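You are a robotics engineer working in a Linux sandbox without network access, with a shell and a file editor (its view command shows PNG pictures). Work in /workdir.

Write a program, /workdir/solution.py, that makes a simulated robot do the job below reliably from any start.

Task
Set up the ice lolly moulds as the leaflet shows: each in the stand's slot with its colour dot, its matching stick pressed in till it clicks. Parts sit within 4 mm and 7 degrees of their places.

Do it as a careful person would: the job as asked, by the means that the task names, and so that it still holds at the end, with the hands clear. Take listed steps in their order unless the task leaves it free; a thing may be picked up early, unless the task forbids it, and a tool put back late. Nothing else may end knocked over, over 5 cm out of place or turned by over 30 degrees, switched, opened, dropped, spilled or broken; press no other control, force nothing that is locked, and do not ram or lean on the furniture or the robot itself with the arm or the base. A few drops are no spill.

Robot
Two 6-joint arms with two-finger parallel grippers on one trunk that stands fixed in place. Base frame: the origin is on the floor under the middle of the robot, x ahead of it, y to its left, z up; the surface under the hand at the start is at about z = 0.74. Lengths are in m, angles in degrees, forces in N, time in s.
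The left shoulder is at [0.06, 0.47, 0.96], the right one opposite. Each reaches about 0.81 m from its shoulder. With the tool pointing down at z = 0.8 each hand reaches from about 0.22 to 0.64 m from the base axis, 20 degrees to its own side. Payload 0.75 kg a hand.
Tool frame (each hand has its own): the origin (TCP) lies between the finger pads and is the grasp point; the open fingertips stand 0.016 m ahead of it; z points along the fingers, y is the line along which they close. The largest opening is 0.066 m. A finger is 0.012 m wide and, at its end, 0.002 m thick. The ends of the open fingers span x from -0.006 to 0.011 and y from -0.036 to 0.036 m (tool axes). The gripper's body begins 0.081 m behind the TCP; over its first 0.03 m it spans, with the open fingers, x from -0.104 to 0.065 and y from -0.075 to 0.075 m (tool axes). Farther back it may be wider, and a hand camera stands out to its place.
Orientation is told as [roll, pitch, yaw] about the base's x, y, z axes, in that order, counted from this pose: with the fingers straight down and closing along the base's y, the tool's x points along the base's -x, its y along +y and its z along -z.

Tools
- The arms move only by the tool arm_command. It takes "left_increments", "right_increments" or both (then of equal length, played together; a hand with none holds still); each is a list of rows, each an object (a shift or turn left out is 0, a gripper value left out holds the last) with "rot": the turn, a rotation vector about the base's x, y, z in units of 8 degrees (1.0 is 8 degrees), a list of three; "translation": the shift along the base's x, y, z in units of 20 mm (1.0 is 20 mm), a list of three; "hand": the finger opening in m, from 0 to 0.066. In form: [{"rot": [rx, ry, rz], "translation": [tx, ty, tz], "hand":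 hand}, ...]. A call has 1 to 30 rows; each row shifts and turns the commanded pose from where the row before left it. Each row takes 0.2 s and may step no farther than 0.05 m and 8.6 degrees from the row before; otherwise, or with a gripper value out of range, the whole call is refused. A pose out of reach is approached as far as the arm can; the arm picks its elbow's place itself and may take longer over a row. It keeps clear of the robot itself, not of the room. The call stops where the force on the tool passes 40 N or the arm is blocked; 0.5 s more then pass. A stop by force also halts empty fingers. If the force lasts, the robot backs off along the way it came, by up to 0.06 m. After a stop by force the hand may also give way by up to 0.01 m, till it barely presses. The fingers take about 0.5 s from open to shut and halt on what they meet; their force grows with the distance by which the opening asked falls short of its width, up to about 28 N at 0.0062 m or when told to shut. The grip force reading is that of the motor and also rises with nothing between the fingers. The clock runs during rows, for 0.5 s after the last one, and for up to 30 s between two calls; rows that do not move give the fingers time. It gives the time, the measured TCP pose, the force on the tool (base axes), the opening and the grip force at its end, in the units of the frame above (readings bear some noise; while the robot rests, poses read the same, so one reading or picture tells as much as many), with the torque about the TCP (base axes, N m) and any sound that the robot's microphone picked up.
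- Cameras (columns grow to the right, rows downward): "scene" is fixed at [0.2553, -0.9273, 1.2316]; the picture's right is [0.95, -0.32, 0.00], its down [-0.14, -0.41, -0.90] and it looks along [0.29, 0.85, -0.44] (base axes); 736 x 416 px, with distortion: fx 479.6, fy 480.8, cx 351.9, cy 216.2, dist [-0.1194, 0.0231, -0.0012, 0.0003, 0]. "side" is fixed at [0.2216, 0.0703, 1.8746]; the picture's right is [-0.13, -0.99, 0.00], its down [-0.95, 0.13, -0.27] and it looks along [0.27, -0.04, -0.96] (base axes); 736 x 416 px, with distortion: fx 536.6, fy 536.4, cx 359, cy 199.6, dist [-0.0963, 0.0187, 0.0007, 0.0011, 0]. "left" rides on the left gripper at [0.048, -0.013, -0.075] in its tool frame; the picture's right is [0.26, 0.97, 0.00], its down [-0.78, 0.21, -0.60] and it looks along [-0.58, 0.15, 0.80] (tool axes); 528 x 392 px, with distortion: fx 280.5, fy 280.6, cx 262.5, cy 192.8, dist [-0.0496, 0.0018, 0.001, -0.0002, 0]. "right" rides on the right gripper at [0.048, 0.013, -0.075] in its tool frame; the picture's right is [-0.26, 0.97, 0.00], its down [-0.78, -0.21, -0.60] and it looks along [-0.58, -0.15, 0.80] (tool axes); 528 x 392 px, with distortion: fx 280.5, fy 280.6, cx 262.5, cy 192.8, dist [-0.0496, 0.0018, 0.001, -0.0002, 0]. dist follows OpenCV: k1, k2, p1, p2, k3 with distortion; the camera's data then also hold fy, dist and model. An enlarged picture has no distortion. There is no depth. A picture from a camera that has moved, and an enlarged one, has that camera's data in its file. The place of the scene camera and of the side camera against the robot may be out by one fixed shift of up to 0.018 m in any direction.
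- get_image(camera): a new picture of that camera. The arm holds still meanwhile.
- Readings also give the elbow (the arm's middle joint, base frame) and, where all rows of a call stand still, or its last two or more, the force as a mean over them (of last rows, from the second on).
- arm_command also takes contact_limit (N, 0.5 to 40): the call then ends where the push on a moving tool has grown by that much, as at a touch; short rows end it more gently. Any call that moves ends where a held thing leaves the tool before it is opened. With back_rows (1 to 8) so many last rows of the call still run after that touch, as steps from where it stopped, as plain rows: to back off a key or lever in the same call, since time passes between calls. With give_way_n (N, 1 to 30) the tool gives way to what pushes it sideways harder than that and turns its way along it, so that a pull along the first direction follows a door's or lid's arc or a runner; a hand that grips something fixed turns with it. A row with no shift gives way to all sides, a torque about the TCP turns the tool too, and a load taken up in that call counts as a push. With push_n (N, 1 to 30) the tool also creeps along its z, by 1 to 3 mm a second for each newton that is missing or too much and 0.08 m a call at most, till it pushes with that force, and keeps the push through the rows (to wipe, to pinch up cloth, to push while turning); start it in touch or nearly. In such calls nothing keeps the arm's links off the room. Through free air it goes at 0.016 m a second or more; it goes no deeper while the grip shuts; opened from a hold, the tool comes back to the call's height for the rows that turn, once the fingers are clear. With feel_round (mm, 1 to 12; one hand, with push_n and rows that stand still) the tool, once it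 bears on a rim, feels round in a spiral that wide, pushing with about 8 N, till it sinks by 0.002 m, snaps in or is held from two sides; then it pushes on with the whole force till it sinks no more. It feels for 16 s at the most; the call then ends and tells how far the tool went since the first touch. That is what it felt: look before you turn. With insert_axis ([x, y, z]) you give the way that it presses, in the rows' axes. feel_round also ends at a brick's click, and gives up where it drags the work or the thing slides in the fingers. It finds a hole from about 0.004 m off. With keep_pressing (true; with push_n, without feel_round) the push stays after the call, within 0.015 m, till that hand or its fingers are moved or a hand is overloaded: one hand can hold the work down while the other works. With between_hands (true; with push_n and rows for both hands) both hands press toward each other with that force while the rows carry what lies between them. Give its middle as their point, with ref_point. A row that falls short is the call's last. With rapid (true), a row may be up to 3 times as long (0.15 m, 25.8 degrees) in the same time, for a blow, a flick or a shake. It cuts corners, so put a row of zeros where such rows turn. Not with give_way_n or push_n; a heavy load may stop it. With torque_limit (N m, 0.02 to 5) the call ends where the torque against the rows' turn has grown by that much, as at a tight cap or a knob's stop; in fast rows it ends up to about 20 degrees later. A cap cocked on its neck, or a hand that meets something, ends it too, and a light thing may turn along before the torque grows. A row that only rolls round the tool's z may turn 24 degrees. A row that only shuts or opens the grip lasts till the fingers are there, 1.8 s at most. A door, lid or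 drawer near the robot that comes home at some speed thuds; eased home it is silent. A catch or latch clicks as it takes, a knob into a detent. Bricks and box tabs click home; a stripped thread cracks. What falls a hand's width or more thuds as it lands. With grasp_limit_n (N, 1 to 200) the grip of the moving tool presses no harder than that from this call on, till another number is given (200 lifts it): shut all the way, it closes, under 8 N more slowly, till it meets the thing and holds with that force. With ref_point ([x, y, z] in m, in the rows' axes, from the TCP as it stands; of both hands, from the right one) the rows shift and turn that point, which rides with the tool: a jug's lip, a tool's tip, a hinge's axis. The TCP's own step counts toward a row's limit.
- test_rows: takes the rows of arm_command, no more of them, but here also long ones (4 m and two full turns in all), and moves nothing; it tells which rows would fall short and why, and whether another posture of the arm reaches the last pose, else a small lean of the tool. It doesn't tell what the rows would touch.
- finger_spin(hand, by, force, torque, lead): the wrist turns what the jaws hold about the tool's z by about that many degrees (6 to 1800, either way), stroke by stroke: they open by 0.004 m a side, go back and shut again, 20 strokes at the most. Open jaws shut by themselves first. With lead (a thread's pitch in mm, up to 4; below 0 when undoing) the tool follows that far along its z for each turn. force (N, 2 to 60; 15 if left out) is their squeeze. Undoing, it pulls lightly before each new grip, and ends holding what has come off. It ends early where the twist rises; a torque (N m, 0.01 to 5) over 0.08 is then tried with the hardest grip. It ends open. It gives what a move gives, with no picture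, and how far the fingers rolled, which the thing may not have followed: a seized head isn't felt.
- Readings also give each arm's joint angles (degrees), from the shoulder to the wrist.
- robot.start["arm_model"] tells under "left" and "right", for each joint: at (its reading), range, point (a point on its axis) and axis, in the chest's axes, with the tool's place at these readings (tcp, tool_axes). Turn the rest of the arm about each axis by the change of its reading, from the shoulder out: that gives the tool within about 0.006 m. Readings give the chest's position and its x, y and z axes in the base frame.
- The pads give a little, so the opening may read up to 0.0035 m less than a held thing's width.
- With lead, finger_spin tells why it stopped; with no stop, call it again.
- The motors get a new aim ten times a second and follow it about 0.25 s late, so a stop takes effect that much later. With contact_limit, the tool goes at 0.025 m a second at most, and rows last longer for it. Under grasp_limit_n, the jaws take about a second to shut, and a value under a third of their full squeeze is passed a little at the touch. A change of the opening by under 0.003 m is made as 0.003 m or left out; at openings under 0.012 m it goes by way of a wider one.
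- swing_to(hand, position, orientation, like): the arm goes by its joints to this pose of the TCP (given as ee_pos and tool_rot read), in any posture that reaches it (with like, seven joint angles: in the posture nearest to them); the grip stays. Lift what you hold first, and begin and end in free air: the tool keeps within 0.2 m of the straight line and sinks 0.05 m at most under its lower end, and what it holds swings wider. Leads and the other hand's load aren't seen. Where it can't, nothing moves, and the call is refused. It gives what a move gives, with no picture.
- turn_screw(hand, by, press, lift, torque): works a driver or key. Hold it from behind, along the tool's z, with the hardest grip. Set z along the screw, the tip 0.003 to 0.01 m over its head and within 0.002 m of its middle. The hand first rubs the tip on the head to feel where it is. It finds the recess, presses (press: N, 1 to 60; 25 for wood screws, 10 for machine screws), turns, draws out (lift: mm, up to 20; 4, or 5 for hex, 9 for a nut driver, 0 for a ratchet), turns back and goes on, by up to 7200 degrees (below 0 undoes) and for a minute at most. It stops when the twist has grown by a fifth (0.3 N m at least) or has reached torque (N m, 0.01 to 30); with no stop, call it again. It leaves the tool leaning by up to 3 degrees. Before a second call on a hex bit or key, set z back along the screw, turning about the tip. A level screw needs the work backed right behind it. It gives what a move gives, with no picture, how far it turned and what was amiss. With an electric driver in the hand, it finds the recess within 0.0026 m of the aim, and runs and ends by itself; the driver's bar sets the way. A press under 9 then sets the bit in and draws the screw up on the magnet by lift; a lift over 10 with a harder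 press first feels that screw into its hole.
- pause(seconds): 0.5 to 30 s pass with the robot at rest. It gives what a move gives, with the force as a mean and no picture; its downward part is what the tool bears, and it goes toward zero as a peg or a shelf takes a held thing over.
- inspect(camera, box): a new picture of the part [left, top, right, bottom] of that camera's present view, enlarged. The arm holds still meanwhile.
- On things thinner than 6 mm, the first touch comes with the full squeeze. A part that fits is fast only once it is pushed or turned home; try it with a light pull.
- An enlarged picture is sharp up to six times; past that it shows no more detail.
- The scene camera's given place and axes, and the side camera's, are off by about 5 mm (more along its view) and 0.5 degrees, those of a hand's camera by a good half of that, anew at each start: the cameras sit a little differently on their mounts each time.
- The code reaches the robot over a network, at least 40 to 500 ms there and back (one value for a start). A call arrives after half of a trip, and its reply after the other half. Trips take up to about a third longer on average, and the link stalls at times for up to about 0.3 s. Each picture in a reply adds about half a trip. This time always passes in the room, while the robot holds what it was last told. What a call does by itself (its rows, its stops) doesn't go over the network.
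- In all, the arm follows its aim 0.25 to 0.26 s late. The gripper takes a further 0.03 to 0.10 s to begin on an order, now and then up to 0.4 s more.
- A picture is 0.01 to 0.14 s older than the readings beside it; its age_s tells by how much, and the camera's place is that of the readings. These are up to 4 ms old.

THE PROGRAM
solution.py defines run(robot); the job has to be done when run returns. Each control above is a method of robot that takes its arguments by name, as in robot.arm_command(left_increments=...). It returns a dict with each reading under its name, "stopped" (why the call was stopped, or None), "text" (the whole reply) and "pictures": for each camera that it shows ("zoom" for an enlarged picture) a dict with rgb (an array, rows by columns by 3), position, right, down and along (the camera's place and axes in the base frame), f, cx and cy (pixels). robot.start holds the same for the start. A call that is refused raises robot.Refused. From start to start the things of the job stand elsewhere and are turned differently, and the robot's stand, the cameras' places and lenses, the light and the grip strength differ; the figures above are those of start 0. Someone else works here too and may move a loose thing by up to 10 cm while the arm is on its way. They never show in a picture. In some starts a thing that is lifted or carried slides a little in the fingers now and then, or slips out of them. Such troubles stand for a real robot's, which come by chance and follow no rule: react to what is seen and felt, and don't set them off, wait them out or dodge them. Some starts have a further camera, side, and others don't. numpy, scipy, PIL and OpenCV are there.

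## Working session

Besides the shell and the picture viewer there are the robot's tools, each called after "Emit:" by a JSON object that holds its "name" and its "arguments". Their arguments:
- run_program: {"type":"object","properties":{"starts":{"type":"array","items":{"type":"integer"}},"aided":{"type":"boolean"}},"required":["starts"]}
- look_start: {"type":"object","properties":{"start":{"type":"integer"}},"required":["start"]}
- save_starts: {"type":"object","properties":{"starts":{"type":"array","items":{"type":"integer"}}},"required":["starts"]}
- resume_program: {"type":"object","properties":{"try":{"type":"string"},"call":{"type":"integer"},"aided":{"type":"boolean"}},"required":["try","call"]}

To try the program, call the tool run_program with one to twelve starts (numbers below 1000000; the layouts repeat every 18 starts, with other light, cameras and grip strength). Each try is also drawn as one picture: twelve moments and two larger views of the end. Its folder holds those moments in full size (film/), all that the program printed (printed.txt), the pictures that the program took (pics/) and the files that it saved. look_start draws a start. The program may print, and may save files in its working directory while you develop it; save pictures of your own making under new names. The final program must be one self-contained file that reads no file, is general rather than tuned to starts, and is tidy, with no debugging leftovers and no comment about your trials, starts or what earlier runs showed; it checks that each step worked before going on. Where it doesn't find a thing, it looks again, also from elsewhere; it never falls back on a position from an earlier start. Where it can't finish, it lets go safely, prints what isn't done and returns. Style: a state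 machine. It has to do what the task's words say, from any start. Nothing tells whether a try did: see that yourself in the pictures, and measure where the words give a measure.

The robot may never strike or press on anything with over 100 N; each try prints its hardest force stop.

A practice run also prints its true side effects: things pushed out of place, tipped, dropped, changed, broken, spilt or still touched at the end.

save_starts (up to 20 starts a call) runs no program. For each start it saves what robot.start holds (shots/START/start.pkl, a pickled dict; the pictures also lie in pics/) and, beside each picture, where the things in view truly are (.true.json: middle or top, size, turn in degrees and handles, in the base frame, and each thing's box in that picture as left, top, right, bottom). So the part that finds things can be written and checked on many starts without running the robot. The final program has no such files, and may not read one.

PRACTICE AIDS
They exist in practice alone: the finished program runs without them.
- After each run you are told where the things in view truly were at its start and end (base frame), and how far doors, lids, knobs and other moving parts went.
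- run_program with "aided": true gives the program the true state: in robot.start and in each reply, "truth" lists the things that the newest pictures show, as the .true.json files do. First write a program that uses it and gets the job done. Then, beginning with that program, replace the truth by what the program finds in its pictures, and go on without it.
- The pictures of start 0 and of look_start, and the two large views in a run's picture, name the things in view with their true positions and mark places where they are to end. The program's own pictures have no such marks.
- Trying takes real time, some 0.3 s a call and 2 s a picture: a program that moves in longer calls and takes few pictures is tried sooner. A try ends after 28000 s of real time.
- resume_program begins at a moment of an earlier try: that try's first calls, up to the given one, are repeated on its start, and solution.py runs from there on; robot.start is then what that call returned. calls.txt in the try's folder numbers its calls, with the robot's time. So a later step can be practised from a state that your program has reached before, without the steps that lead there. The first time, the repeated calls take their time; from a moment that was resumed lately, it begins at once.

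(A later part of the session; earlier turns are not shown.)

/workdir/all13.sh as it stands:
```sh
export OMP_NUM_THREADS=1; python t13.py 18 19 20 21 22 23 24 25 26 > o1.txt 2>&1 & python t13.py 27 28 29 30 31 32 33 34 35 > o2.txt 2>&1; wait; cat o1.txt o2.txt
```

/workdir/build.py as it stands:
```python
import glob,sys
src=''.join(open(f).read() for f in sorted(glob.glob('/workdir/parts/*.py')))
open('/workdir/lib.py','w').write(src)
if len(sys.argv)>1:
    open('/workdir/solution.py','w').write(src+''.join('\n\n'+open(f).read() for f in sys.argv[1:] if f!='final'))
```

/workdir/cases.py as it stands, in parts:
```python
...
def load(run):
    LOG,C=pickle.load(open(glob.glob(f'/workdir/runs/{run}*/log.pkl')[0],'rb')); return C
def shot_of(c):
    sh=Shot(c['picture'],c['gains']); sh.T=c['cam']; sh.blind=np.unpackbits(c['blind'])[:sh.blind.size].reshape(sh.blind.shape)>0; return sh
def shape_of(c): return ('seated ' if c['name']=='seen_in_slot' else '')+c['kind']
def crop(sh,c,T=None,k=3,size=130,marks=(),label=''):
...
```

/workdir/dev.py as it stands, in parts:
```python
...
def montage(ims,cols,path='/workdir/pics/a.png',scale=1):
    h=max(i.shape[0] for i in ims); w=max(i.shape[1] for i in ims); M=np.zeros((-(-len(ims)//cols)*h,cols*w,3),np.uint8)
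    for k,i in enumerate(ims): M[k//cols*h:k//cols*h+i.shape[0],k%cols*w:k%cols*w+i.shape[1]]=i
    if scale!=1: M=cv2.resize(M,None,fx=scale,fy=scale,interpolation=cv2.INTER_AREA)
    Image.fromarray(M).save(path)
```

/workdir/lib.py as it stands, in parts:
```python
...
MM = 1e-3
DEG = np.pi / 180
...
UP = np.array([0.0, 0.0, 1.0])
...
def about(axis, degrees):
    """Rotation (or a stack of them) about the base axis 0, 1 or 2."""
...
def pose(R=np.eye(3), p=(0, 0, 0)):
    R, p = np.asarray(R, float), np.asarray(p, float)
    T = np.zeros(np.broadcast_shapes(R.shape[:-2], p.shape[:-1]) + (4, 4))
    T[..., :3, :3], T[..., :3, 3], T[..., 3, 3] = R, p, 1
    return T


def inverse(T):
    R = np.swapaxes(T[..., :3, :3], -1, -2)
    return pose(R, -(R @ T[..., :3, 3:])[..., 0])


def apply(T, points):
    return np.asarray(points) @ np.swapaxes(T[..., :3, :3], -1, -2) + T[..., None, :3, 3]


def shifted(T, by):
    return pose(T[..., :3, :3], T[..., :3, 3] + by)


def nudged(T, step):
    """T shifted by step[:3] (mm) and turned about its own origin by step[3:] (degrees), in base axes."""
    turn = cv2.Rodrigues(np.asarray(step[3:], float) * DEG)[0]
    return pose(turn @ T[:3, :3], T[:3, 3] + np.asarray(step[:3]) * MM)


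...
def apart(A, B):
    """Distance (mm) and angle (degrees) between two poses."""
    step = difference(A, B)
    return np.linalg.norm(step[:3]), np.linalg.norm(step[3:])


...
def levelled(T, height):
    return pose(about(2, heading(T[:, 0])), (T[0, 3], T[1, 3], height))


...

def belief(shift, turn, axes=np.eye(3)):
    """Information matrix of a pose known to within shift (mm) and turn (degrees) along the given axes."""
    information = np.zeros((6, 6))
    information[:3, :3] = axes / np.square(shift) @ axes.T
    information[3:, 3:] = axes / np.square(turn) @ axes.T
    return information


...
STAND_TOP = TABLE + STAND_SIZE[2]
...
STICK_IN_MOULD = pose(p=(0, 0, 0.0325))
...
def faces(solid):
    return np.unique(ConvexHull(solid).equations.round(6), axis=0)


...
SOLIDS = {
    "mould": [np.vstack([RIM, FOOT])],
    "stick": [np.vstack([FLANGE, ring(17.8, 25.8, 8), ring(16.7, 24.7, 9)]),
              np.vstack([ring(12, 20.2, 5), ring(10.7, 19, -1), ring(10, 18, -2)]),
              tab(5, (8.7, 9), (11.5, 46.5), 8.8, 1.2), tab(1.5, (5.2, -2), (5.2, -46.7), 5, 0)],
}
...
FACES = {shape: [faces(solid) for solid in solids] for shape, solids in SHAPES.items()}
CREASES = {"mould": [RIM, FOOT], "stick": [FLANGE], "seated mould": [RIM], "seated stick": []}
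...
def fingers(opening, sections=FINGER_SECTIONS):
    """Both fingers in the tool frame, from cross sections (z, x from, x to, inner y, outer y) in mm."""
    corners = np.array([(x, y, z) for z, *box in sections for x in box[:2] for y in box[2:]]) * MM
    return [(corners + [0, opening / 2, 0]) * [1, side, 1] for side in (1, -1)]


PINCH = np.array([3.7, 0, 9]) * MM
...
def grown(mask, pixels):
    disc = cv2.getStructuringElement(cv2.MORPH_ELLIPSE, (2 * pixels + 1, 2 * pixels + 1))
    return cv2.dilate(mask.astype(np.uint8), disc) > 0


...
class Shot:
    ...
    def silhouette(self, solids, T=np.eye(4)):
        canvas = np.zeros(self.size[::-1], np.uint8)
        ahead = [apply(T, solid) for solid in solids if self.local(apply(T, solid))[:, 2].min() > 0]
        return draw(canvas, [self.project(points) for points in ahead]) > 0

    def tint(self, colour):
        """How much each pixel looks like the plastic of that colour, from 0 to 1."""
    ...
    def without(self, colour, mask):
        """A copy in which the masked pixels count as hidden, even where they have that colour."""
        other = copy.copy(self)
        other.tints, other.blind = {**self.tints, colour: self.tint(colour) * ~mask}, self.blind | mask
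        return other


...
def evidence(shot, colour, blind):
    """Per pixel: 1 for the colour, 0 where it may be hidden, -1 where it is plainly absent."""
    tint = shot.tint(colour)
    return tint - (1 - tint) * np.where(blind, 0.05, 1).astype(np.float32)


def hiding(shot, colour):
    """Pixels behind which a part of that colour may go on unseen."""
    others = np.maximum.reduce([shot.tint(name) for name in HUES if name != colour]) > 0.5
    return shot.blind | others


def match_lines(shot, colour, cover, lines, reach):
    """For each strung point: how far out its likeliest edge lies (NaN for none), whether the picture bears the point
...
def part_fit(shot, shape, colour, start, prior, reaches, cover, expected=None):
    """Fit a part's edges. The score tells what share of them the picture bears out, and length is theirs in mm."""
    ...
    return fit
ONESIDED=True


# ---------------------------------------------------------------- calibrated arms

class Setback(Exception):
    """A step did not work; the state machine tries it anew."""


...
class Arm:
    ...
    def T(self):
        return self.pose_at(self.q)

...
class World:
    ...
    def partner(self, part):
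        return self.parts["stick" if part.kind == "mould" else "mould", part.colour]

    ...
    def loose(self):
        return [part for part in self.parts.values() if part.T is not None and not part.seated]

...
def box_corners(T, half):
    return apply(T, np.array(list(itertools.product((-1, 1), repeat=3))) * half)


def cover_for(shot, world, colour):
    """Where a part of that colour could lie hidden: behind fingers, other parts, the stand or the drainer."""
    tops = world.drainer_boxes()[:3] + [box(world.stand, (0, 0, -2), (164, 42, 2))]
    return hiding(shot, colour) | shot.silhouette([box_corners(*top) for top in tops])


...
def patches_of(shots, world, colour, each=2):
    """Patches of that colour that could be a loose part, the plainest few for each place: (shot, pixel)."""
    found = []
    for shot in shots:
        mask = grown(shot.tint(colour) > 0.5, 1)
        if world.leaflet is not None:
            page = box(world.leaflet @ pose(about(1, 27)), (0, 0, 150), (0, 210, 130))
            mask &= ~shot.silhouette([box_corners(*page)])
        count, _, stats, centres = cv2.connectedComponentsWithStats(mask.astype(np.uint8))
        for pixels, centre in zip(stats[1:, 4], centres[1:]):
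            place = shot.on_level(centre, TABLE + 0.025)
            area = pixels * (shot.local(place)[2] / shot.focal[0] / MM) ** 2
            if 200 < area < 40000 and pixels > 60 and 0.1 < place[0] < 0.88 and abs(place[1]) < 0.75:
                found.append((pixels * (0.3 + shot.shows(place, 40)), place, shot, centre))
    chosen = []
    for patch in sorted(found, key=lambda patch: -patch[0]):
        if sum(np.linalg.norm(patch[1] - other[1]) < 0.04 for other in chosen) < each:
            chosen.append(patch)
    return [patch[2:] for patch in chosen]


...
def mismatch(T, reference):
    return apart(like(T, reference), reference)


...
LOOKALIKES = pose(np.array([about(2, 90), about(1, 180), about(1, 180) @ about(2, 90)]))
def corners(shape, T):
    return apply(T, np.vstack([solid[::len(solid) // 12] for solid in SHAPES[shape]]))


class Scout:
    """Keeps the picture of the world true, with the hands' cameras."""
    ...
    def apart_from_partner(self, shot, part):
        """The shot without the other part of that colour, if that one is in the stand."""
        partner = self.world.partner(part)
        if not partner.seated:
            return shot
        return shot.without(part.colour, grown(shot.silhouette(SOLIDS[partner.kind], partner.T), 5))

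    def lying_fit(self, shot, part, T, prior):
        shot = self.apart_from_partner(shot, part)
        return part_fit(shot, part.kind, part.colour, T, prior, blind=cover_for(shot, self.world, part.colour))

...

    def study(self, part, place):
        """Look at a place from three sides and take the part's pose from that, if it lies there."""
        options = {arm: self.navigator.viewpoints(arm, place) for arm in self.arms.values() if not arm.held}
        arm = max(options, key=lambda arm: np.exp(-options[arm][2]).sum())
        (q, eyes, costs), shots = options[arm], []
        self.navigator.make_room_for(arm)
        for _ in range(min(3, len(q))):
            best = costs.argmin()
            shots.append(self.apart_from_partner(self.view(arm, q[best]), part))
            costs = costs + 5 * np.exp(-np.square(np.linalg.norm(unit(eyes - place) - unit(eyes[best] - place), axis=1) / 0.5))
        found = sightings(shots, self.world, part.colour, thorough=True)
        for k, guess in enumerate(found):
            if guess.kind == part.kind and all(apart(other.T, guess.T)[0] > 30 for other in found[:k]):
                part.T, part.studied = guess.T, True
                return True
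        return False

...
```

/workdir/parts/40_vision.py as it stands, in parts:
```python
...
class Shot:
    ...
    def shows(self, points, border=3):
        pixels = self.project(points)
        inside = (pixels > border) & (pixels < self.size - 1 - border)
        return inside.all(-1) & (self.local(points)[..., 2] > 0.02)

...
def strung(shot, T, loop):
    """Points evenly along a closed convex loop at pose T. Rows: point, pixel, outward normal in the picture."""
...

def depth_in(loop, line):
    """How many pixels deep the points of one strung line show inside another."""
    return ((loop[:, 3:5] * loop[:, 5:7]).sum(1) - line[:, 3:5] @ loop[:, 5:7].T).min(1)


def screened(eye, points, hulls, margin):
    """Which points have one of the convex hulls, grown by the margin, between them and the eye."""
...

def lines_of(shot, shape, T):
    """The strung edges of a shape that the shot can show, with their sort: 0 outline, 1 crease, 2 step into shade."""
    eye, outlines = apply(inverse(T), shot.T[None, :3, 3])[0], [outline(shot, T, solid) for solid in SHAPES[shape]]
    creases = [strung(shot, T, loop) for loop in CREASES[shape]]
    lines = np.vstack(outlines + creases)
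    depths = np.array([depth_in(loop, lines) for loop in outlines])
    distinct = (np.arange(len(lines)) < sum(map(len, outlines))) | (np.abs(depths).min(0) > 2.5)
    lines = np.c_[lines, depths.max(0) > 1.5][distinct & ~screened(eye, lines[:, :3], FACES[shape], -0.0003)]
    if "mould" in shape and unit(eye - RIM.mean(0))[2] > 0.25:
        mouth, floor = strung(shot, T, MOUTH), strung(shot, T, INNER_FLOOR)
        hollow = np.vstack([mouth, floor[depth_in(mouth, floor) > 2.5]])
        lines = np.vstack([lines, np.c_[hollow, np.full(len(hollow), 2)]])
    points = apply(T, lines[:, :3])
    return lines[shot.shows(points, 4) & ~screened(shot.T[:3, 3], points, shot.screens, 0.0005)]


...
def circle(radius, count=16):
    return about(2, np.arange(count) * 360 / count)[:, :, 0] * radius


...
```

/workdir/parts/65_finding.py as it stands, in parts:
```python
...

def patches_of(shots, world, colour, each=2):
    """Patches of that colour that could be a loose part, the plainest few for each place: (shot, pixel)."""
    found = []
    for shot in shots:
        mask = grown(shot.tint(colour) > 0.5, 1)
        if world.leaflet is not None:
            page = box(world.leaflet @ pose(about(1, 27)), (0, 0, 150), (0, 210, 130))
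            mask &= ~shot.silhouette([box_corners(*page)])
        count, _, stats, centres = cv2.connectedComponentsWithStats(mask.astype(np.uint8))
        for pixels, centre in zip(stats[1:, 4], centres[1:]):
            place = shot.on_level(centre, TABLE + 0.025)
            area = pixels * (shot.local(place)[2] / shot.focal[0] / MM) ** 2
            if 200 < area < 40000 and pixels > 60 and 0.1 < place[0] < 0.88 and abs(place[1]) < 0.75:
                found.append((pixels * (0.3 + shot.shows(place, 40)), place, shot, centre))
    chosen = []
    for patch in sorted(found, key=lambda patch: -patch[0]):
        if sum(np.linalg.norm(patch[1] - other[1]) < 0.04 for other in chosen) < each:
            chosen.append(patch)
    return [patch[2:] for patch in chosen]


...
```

View /workdir/pics/a.png

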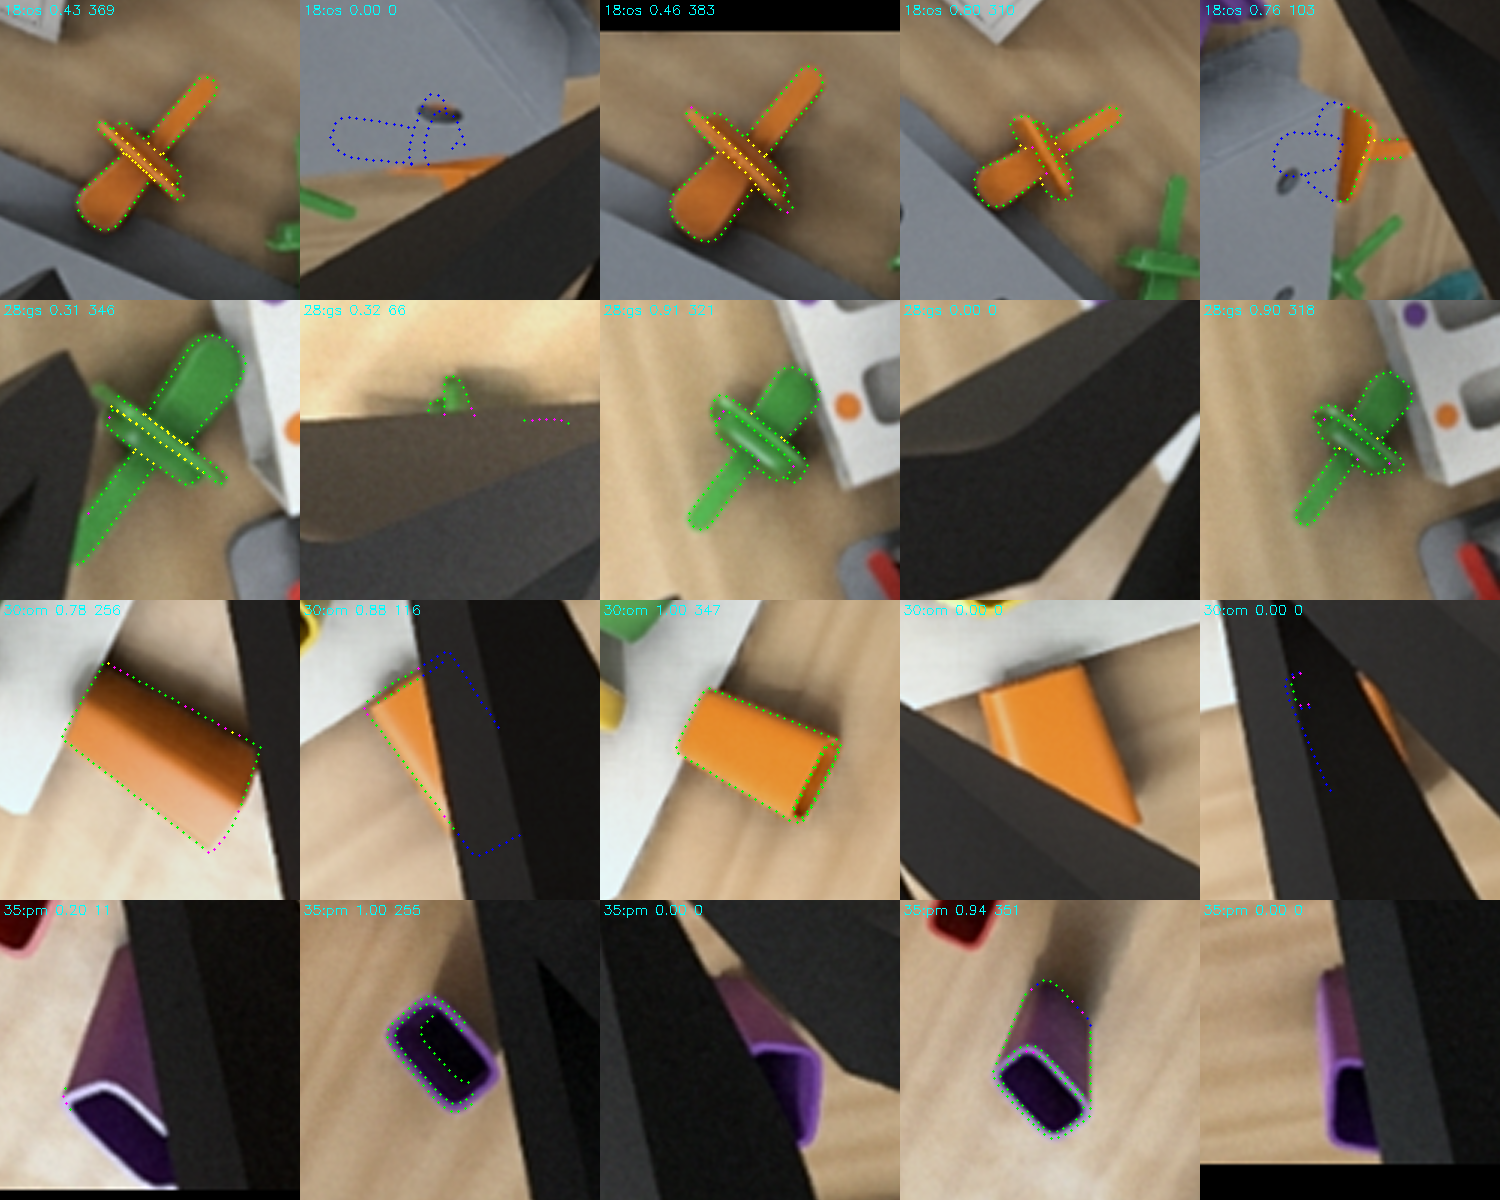

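```bash
cd /workdir && python - <<'EOF'
s=open('parts/40_vision.py').read()
s=s.replace('''def depth_in(loop, line):
    """How many pixels deep the points of one strung line show inside another."""
    return ((loop[:, 3:5] * loop[:, 5:7]).sum(1) - line[:, 3:5] @ loop[:, 5:7].T).min(1)
''','''def depth_in(loop, pixels):
    """How deep the pixels lie inside a strung loop."""
    return ((loop[:, 3:5] * loop[:, 5:7]).sum(1) - pixels @ loop[:, 5:7].T).min(1)
''')
a=s.index("    creases = [strung(shot"); b=s.index('    if "mould" in shape and')
s=s[:a]+'''    creases = [strung(shot, T, loop) for loop in CREASES[shape]]
    lines = np.vstack(outlines + [line[np.abs([depth_in(loop, line[:, 3:5]) for loop in outlines]).min(0) > 2.5]
                                  for line in creases])
    inner = np.max([depth_in(loop, lines[:, 3:5] + 2 * lines[:, 5:7]) for loop in outlines], 0) > -1.5
    lines = np.c_[lines, inner][~screened(eye, lines[:, :3], FACES[shape], -0.0003)]
'''+s[b:]
s=s.replace("floor[depth_in(mouth, floor) > 2.5]","floor[depth_in(mouth, floor[:, 3:5]) > 2.5]")
s=s.replace('''    points = apply(T, lines[:, :3])
    return lines[shot.shows(points, 4) & ~screened(shot.T[:3, 3], points, shot.screens, 0.0005)]
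''','''    return lines[in_sight(shot, apply(T, lines[:, :3]))]
''')
s=s.replace('''def lines_of(''','''def in_sight(shot, points):
    return shot.shows(points, 4) & ~screened(shot.T[:3, 3], points, shot.screens, 0.0005)


def lines_of(''')
open('parts/40_vision.py','w').write(s)
s=open('parts/65_finding.py').read()
s=s.replace("found.append((pixels * (0.3 + shot.shows(place, 40)), place, shot, centre))","found.append((pixels * in_sight(shot, place + circle(0.04)).mean() ** 6, place, shot, centre))").replace("colour, each=2","colour, each=3")
open('parts/65_finding.py','w').write(s)
EOF
python build.py && time bash all13.sh
```

```text
18 drainer [-1.   0.9 -0.5] True    t 15
19 drainer [ 1.7 -0.3  0.3] True    t 19
20 drainer [-0.1  1.   0.1] True    t 16
21 drainer [ 0.1  0.  -0.5] True MISSING orange stick   t 17
22 drainer [-0.2 -0.2 -0. ] True MISSING blue stick   t 17
23 drainer [2.  1.2 0.3] True    t 23
24 drainer [ 1.4 -0.7 -0.9] True    t 18
25 drainer [-3.3  1.3 -0.5] True bs 3/1/-20   t 18
26 drainer [-0.8  0.1  0.4] True    t 19
27 drainer [-3.6 -0.9  0.1] True    t 16
28 drainer [ 1.4 -0.3 -0.1] True bs 4/10/4   t 15
29 drainer [2.  0.1 0.2] True    t 16
30 drainer [1.1 1.1 0.1] True bs 3/-7/4   t 17
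31 drainer None True    t 15
32 drainer [0.3 0.4 0.5] True    t 17
33 drainer [0.3 1.2 0.3] True ps 5/-8/82 | os 2/-6/45   t 19
34 drainer [-0.9  0.5  0.1] True    t 17
35 drainer [-0.   1.3 -0.4] True    t 21
real	3m39.992s
user	7m7.770s
sys	0m1.874s
```

```bash
cd /workdir && python t23.py 21:os 22:bs 33:ps 33:os
```

```text
21:os true [ 448.  -386.9  758. ] 80 91.0
    mould [375.3 343.9 752.5] tilt 88 yaw -151 gain 172 q 1.00
    mould [374.7 340.2 756.2] tilt 86 yaw 9 gain 100 q 0.90
22:bs true [ 627.3 -392.8  768. ] 109 -165.0
    mould [376.3 160.3 753.8] tilt 87 yaw -161 gain 102 q 0.98
    mould [375.4 159.8 752.1] tilt 88 yaw 27 gain 60 q 0.86
    stick [ 627.7 -394.6  767.7] tilt 104 yaw 10 gain 40 q 0.64
    stick [ 627.4 -393.4  776. ] tilt 106 yaw 104 gain 23 q 0.56
33:ps true [ 526.9 -353.1  770. ] 55 -177.0
    mould [539.9 501.1 784.7] tilt 1 yaw 20 gain 321 q 0.99
    mould [539.9 501.2 784.7] tilt 0 yaw 20 gain 318 q 0.98
    stick [ 531.7 -353.7  772.1] tilt 47 yaw -95 gain 27 q 0.69
    stick [ 520.3 -346.2  773. ] tilt 53 yaw -89 gain 1 q 0.66
33:os true [ 677.2 -305.8  759. ] 98 -156.0
    mould [621.5 473.7 784.6] tilt 1 yaw 3 gain 277 q 0.99
    mould [621.2 473.1 785.4] tilt 1 yaw 3 gain 272 q 0.98
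    stick [ 678.3 -304.9  759.9] tilt 92 yaw 69 gain 179 q 0.96
    stick [ 677.  -304.4  761.5] tilt 107 yaw 31 gain 177 q 0.95
```

View /workdir/pics/a.png

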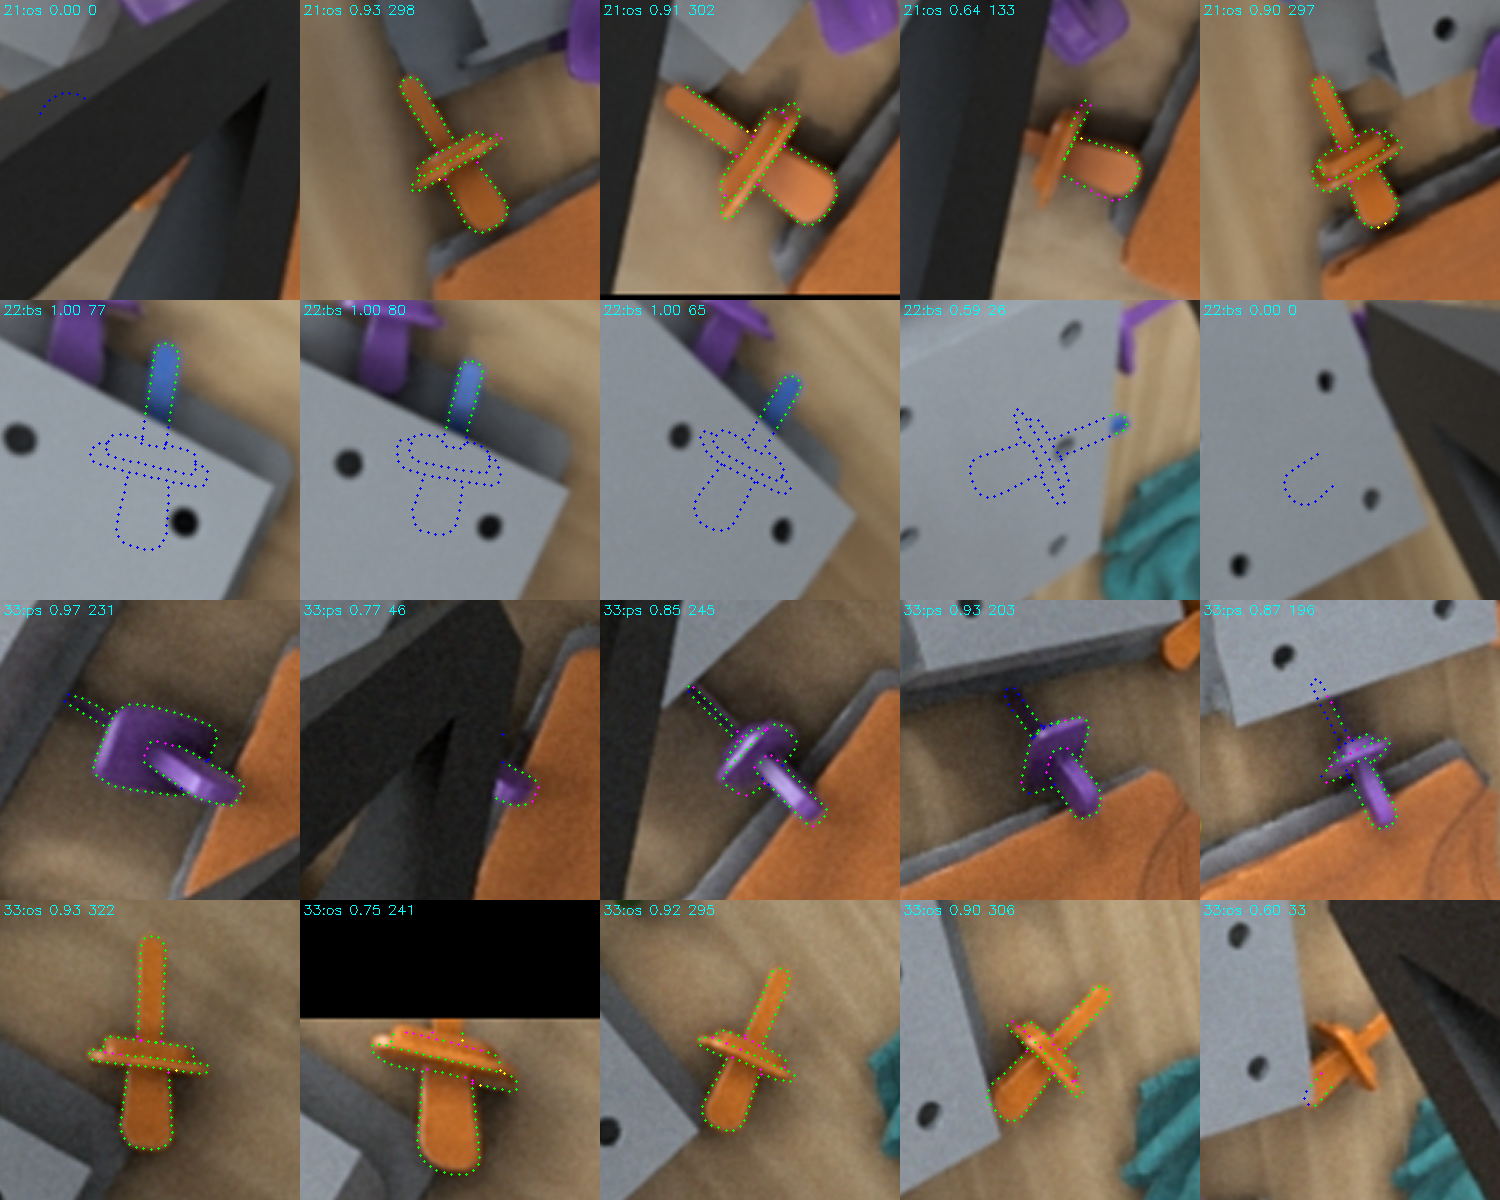

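```bash
cd /workdir && python - <<'EOF'
s=open('parts/65_finding.py').read()
s=s.replace('''        count, _, stats, centres = cv2.connectedComponentsWithStats(mask.astype(np.uint8))
''','''        for heap in world.heaps:
            cloth = shot.silhouette([box_corners(*heap)])
            mask &= ~cloth | (2 * mask[cloth].sum() < cloth.sum())
        count, _, stats, centres = cv2.connectedComponentsWithStats(mask.astype(np.uint8))
''')
open('parts/65_finding.py','w').write(s)
s=open('parts/10_geometry.py').read()
a=s.index("def belief(")
s=s[:a]+'''def belief(shift, turn, axes=np.eye(3), lever=np.zeros(3)):
    """Information matrix of a pose known to within shift (mm) and turn (degrees) along the given axes.
    The shift is that of the point at lever from the pose's origin."""
    information, carry = np.zeros((6, 6)), np.eye(6)
    information[:3, :3] = axes / np.square(shift) @ axes.T
    information[3:, 3:] = axes / np.square(turn) @ axes.T
    carry[:3, 3:] = np.cross(np.eye(3), lever).T * DEG / MM
    return carry.T @ information @ carry
'''
open('parts/10_geometry.py','w').write(s)
s=open('parts/40_vision.py').read()
s=s.replace("ONESIDED=True\n",'''ONESIDED=True


def best_fit(shot, shape, colour, starts, prior, cover, expected=None):
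    """The best of the fits from each start, looking both close to it and widely round it."""
    return max((part_fit(shot, shape, colour, start, prior, reaches, cover, expected) for start in starts
                for reaches in ((4, 3, 2, 2), (16, 12, 8, 6, 4, 3, 2, 2))), key=lambda fit: fit.gain)
''')
open('parts/40_vision.py','w').write(s)
s=open('parts/80_scout.py').read()
a=s.index("    def lying_fit("); b=s.index("    def study(")
s=s[:a]+'''    def lying_fit(self, shot, part, starts, prior):
        shot = self.apart_from_partner(shot, part)
        return best_fit(shot, part.kind, part.colour, starts, prior, cover_for(shot, self.world, part.colour))

    def recognised(self, shot, part):
        """Correct the pose of a lying part from a picture of all of it, if that shows it as it was thought to lie."""
        prior = belief((6, 6, 3), (4, 4, 8))
        starts = [nudged(part.T, np.r_[shift, 0, 0, 0]) for shift in np.vstack([np.zeros(3), circle(8, 4)])]
        fit = self.lying_fit(shot, part, starts, prior)
        doubt = fit.score < 0.75 or self.lying_fit(shot, part, fit.T @ LOOKALIKES, prior).gain > fit.gain + 10
        if fit.score < 0.6 or fit.length < 30 or (doubt and not part.studied):
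            return False
        part.T = fit.T
        for other in self.world.loose():
            if other is not part and apart(other.T, part.T)[0] < 130 and shot.shows(corners(other.kind, other.T)).all():
                fit = self.lying_fit(shot, other, [other.T], prior)
                other.T = fit.T if fit.score > 0.8 and fit.length > 150 else other.T
        return True

    def still_there(self, shot, part):
        """Correct the pose of a lying part from close by, unless the picture speaks against its being there."""
        fit = self.lying_fit(shot, part, [part.T], belief((3, 3, 1.5), (1.5, 1.5, 4)))
        if fit.score > 0.6 and fit.length > 30 and np.less(apart(fit.T, part.T), (8, 12)).all():
            part.T = fit.T
            return True
        return fit.length < 60

    def seen_in_hand(self, shot, arm, spread=((4, 1.5, 4), (2.5, 8, 2.5))):
        """Correct the pose of the part in that arm's fingers; the spread is given in the tool's axes."""
        part, hinge, tool = arm.held, pose(p=PINCH), arm.T
        shot = self.apart_from_partner(shot, part)
        cover = hiding(shot, part.colour)

        def fit_from(in_hand):
            prior = belief(*spread, tool[:3, :3], tool[:3, :3] @ (PINCH - in_hand[:3, 3]))
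            return best_fit(shot, part.kind, part.colour, [tool @ in_hand], prior, cover)

        fit = fit_from(arm.in_hand)
        if fit.score < 0.8:
            guesses = [hinge @ pose(about(1, swing), (x, 0, z)) @ inverse(hinge) @ arm.in_hand @ pose(about(2, roll))
                       for swing in range(0, 360, 15) for roll in (0, 90) for x in (-0.008, 0, 0.008)
                       for z in (-0.008, 0, 0.008, 0.016)]
            proof = evidence(shot, part.colour, cover)
            guesses.sort(key=lambda guess: -proof[shot.silhouette(SOLIDS[part.kind], tool @ guess)].sum())
            slid = [shifted(arm.in_hand, slide * UP) for slide in (0.005, 0.01)]
            fit = max([fit] + [fit_from(guess) for guess in guesses[:8] + slid],
                      key=lambda rival: rival.gain - sum(mismatch(rival.T, tool @ arm.in_hand)) / 2)
        if fit.score < 0.6 or fit.length < 40:
            return False
        arm.in_hand = inverse(tool) @ fit.T
        return True

    def seen_in_slot(self, shot, part):
        """Correct the pose of a mould, or of a stick with its mould, that is in the stand."""
        goal, slot = self.world.goal(part), self.world.goal(self.world.parts["mould", part.colour])
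        prior = belief((2, 2, 2), (3, 3, 3), lever=slot[:3, 3] - goal[:3, 3])
        starts = [nudged(slot, (0, 0, 0, *tip, 0)) @ inverse(slot) @ goal
                  for tip in ((0, 0), (8, 0), (-8, 0), (0, 8), (0, -8))]
        fit = best_fit(shot, "seated " + part.kind, part.colour, starts, prior, hiding(shot, part.colour), goal)
        if fit.score < 0.65 or fit.length < 80:
            return False
        part.T = fit.T
        if part.kind == "stick":
            self.world.partner(part).T = fit.T @ inverse(STICK_IN_MOULD)
        return True

'''+s[b:]
open('parts/80_scout.py','w').write(s)
EOF
python build.py
cat > t24.py <<'EOF'
from cases import *
import lib
from types import SimpleNamespace as NS
if os.environ.get('ONE') if (os:=__import__('os')) else 0: lib.ONESIDED=False
FITS=[]; _b=lib.best_fit
def b(*a,**k):
    f=_b(*a,**k); f.shot,f.cover=a[0],a[5]; FITS.append(f); return f
lib.best_fit=b
def run_case(c,start=None):
    sh=shot_of(c); sh.screens=[faces(apply(c['tool'],f)) for f in fingers(c['opening'])]
    w=World(); w.stand,w.drainer,w.order=c['stand'],c['drainer'],c['order']; part=w.parts[c['kind'],c['colour']]; S=Scout(w,{},None); part.T=c['T'] if start is None else start
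    if c['partner'] is not None: o=w.partner(part); o.T,o.seated=c['partner'],True
    FITS.clear()
    if c['name']=='seen_in_hand':
        arm=NS(T=c['holder'],held=part,in_hand=inverse(c['holder'])@part.T)
        ok=S.seen_in_hand(sh,arm,*([] if np.allclose(c['holder'],c['tool']) else [([4]*3,[4]*3)])); T=arm.T@arm.in_hand
    else:
        if c['name']=='seen_in_slot' and c['held']:
            sh.screens+=[faces(apply(c['held'][1],s)) for s in SOLIDS['stick']]; sh=sh.without(c['colour'],grown(sh.silhouette(SOLIDS['stick'],c['held'][1]),3))
        ok=getattr(S,c['name'])(sh,part); T=part.T
    f=next((f for f in FITS if np.allclose(f.T,T)),FITS[0]); return ok,T,f
def marks(f,c):
    sh=f.shot; L=lines_of(sh,shape_of(c),f.T)
    if not len(L): return []
    o,v,h,_=match_lines(sh,c['colour'],(f.cover&(sh.tint(c['colour'])<.5)).astype(np.float32),L,2); p=L[:,3:5]
    return [(p[(v>0)&~h],(0,255,0)),(p[(v==0)&~h],(255,0,0)),(p[h],(0,0,255)),(p[(v<0)&~h],(255,255,0))]
if __name__=='__main__':
    C=load(sys.argv[1]); sel=list(map(int,sys.argv[2:])); ims=[]; E={}; t0=time.time()
    for i,c in enumerate(C):
        if c['name']=='stand_seen' or c['picture'] is None or (sel and i not in sel): continue
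        ok,T,f=run_case(c); t=c['truth']; st=c['true_stand']
        G=pose(about(2,st['yaw']),np.array(st['centre'])+[0,0,.022])@inverse(levelled(c['stand'],STAND_TOP)) if st else np.eye(4)
        e=((G@T)[:3,3]-t['centre'])*1e3; dt=np.arccos(T[2,2])/DEG-t['tilt']
        if ok: E.setdefault((c['name'],c['kind']),[]).append(np.r_[e,dt,f.score*100,f.length])
        if sel or not ok or f.score<.75 or np.linalg.norm(e)>6 or abs(dt)>4: print(i,c['name'],c['colour'][0]+c['kind'][0],ok,f's{f.score:.2f} L{f.length:.0f} n{len(FITS)}',e,f'{dt:.0f}')
        if sel: ims.append(crop(f.shot,c,T=f.T,marks=marks(f,c),label=f'{i} {f.score:.2f}'))
    if sel: montage(ims,4)
    else:
        for k,v in E.items(): v=np.array(v); print(k,len(v),'mean',v.mean(0),'sd',v.std(0))
    print(time.time()-t0)
EOF
python t24.py 021b
```

```text
66 seen_in_hand ym True s0.60 L362 n11 [  0.6 -26.1 -12.2] 23
67 seen_in_hand ym False s0.09 L405 n11 [ 11.3  17.2 -29. ] -47
68 recognised ym False s0.05 L368 n1 [-42.2  46.2  24.4] -87
71 seen_in_hand ym True s0.61 L115 n11 [-0.   1.5  0.6] 1
148 seen_in_hand bs True s0.96 L108 n1 [-0.1 -1.5 -0.2] 4
178 seen_in_slot bs True s0.83 L267 n1 [ 4.7 -2.3 -4.2] -3
180 seen_in_slot bs False s0.46 L239 n1 [ 3.7 -2.  -3.7] -2
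('recognised', 'mould') 20 mean [  1.2   1.1  -0.3   0.8  95.4 348.5] sd [ 1.3  0.6  0.7  0.8  6.3 47.8]
('still_there', 'mould') 13 mean [  0.6   1.   -0.    0.9  97.2 329.3] sd [ 1.1  0.6  0.8  0.8  3.8 75.5]
('seen_in_hand', 'mould') 60 mean [  0.    0.1  -0.1   0.7  91.1 313.6] sd [  1.    3.5   1.6   3.    8.6 117.3]
('seen_in_slot', 'mould') 11 mean [ -0.3  -0.4  -0.1   1.   94.7 355.6] sd [ 1.3  0.5  0.7  0.9  3.3 31.5]
('recognised', 'stick') 6 mean [ -0.2  -0.4   0.6   0.2  96.4 311.9] sd [ 2.   0.5  0.4  0.4  2.3 13.2]
('still_there', 'stick') 6 mean [ -0.1  -0.3   0.6   0.5  95.1 237.7] sd [1.9 0.4 0.6 0.4 2.8 7.9]
('seen_in_hand', 'stick') 43 mean [  0.1  -0.7   0.7   0.2  93.7 156.2] sd [ 1.4  0.8  1.   1.   4.8 45.8]
('seen_in_slot', 'stick') 2 mean [  3.   -1.4  -2.9   0.5  86.7 257.2] sd [ 1.7  0.9  1.3  3.1  4.2 10. ]
23.81649875640869
```

```bash
cd /workdir && ONE=1 python t24.py 021b | tail -9; python t24.py 021b 65 66 67 71 148 137 178 180; grep -n -A12 "^\[248" runs/021_start0/printed.txt | cut -c1-220
```

```text
('recognised', 'mould') 20 mean [  1.2   1.1  -0.3   0.8  95.4 348.6] sd [ 1.3  0.6  0.7  0.8  6.2 47.9]
('still_there', 'mould') 13 mean [  0.7   1.   -0.    0.9  97.4 329.4] sd [ 1.2  0.6  0.9  0.8  3.7 75.4]
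('seen_in_hand', 'mould') 59 mean [  0.    0.1  -0.1   0.7  91.6 317. ] sd [  1.    3.6   1.6   3.    7.7 115.3]
('seen_in_slot', 'mould') 11 mean [ -0.2  -0.4  -0.1   1.   94.5 355.7] sd [ 1.3  0.5  0.7  0.8  3.3 31.7]
('recognised', 'stick') 6 mean [ -0.2  -0.4   0.6   0.2  96.4 311.7] sd [ 2.1  0.5  0.4  0.4  2.3 13.6]
('still_there', 'stick') 6 mean [ -0.1  -0.3   0.6   0.4  95.1 238. ] sd [1.9 0.4 0.6 0.4 2.8 8. ]
('seen_in_hand', 'stick') 43 mean [  0.1  -0.8   0.5   0.1  94.4 156.3] sd [ 1.4  0.8  0.8  1.   4.7 45.4]
('seen_in_slot', 'stick') 2 mean [  3.1  -1.4  -2.9   0.4  85.4 257.3] sd [ 1.7  0.9  1.3  3.2  5.6 10. ]
24.059345245361328
65 seen_in_hand ym True s0.85 L385 n1 [ 0.6  1.5 -0. ] 1
66 seen_in_hand ym True s0.60 L362 n11 [  0.6 -26.1 -12.2] 23
67 seen_in_hand ym False s0.09 L405 n11 [ 11.3  17.2 -29. ] -47
71 seen_in_hand ym True s0.61 L115 n11 [-0.   1.5  0.6] 1
137 seen_in_slot rs True s0.91 L247 n1 [ 1.3 -0.5 -1.6] 4
148 seen_in_hand bs True s0.96 L108 n1 [-0.1 -1.5 -0.2] 4
178 seen_in_slot bs True s0.83 L267 n1 [ 4.7 -2.3 -4.2] -3
180 seen_in_slot bs False s0.46 L239 n1 [ 3.7 -2.  -3.7] -2
2.728874921798706
153:[248 514s] set_down left o44.2 l1 F[0.3, -1.5, -4.9] [545, 423, 845] 1 9 true [550, 421, 843] 0 -172
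154-     seen_in_hand #250 ok s0.58 n68 a20094 fits9 [-25.2  -0.   -8.8  -1.6 -47.9  -0.4] 
155-yellow mould, set_down: it has turned in the fingers
156-[250 521s] recover left o44.2 l48 F[0.3, -1.2, 1.4] [320, 46, 813] 47 -90 true [323, 71, 804] 1 89
157-[251 523s] carry left o44.2 l48 F[0.6, 0.1, 2.7] [320, 46, 813] 48 -90 true [323, 72, 803] 1 89
158-     seen_in_hand #252 ok s0.74 n51 a14516 fits9 [-10.6   0.3   8.4  -1.2   0.3  -0.9] 
159-[252 524s] set_down left o44.2 l48 F[0.6, 0.1, 2.7] [320, 36, 804] 47 -90 true [323, 72, 803] 1 89
160-     seen_in_hand #254 ok s0.91 n50 a12387 fits1 [ 1.9 -0.1 -2.8  0.2  3.   0.1] 
161-nopickle Can't pickle <class '<run_path>.Job'>: import of module '<run_path>' failed
162-[257 537s] choose after yellow mould [320, 71, 778] 0 60 true [366, 26, 754] 87 41
163-[257 538s] approach yellow mould right top c0.1 g0.0 w46 l10 wl10 gap13 [320, 71, 778] 0 60 true [366, 26, 754] 87 41
164-     recognised #260 NO s-0.00 n0 a10403 fits1  []
165-yellow mould, approach: it does not lie as expected
```

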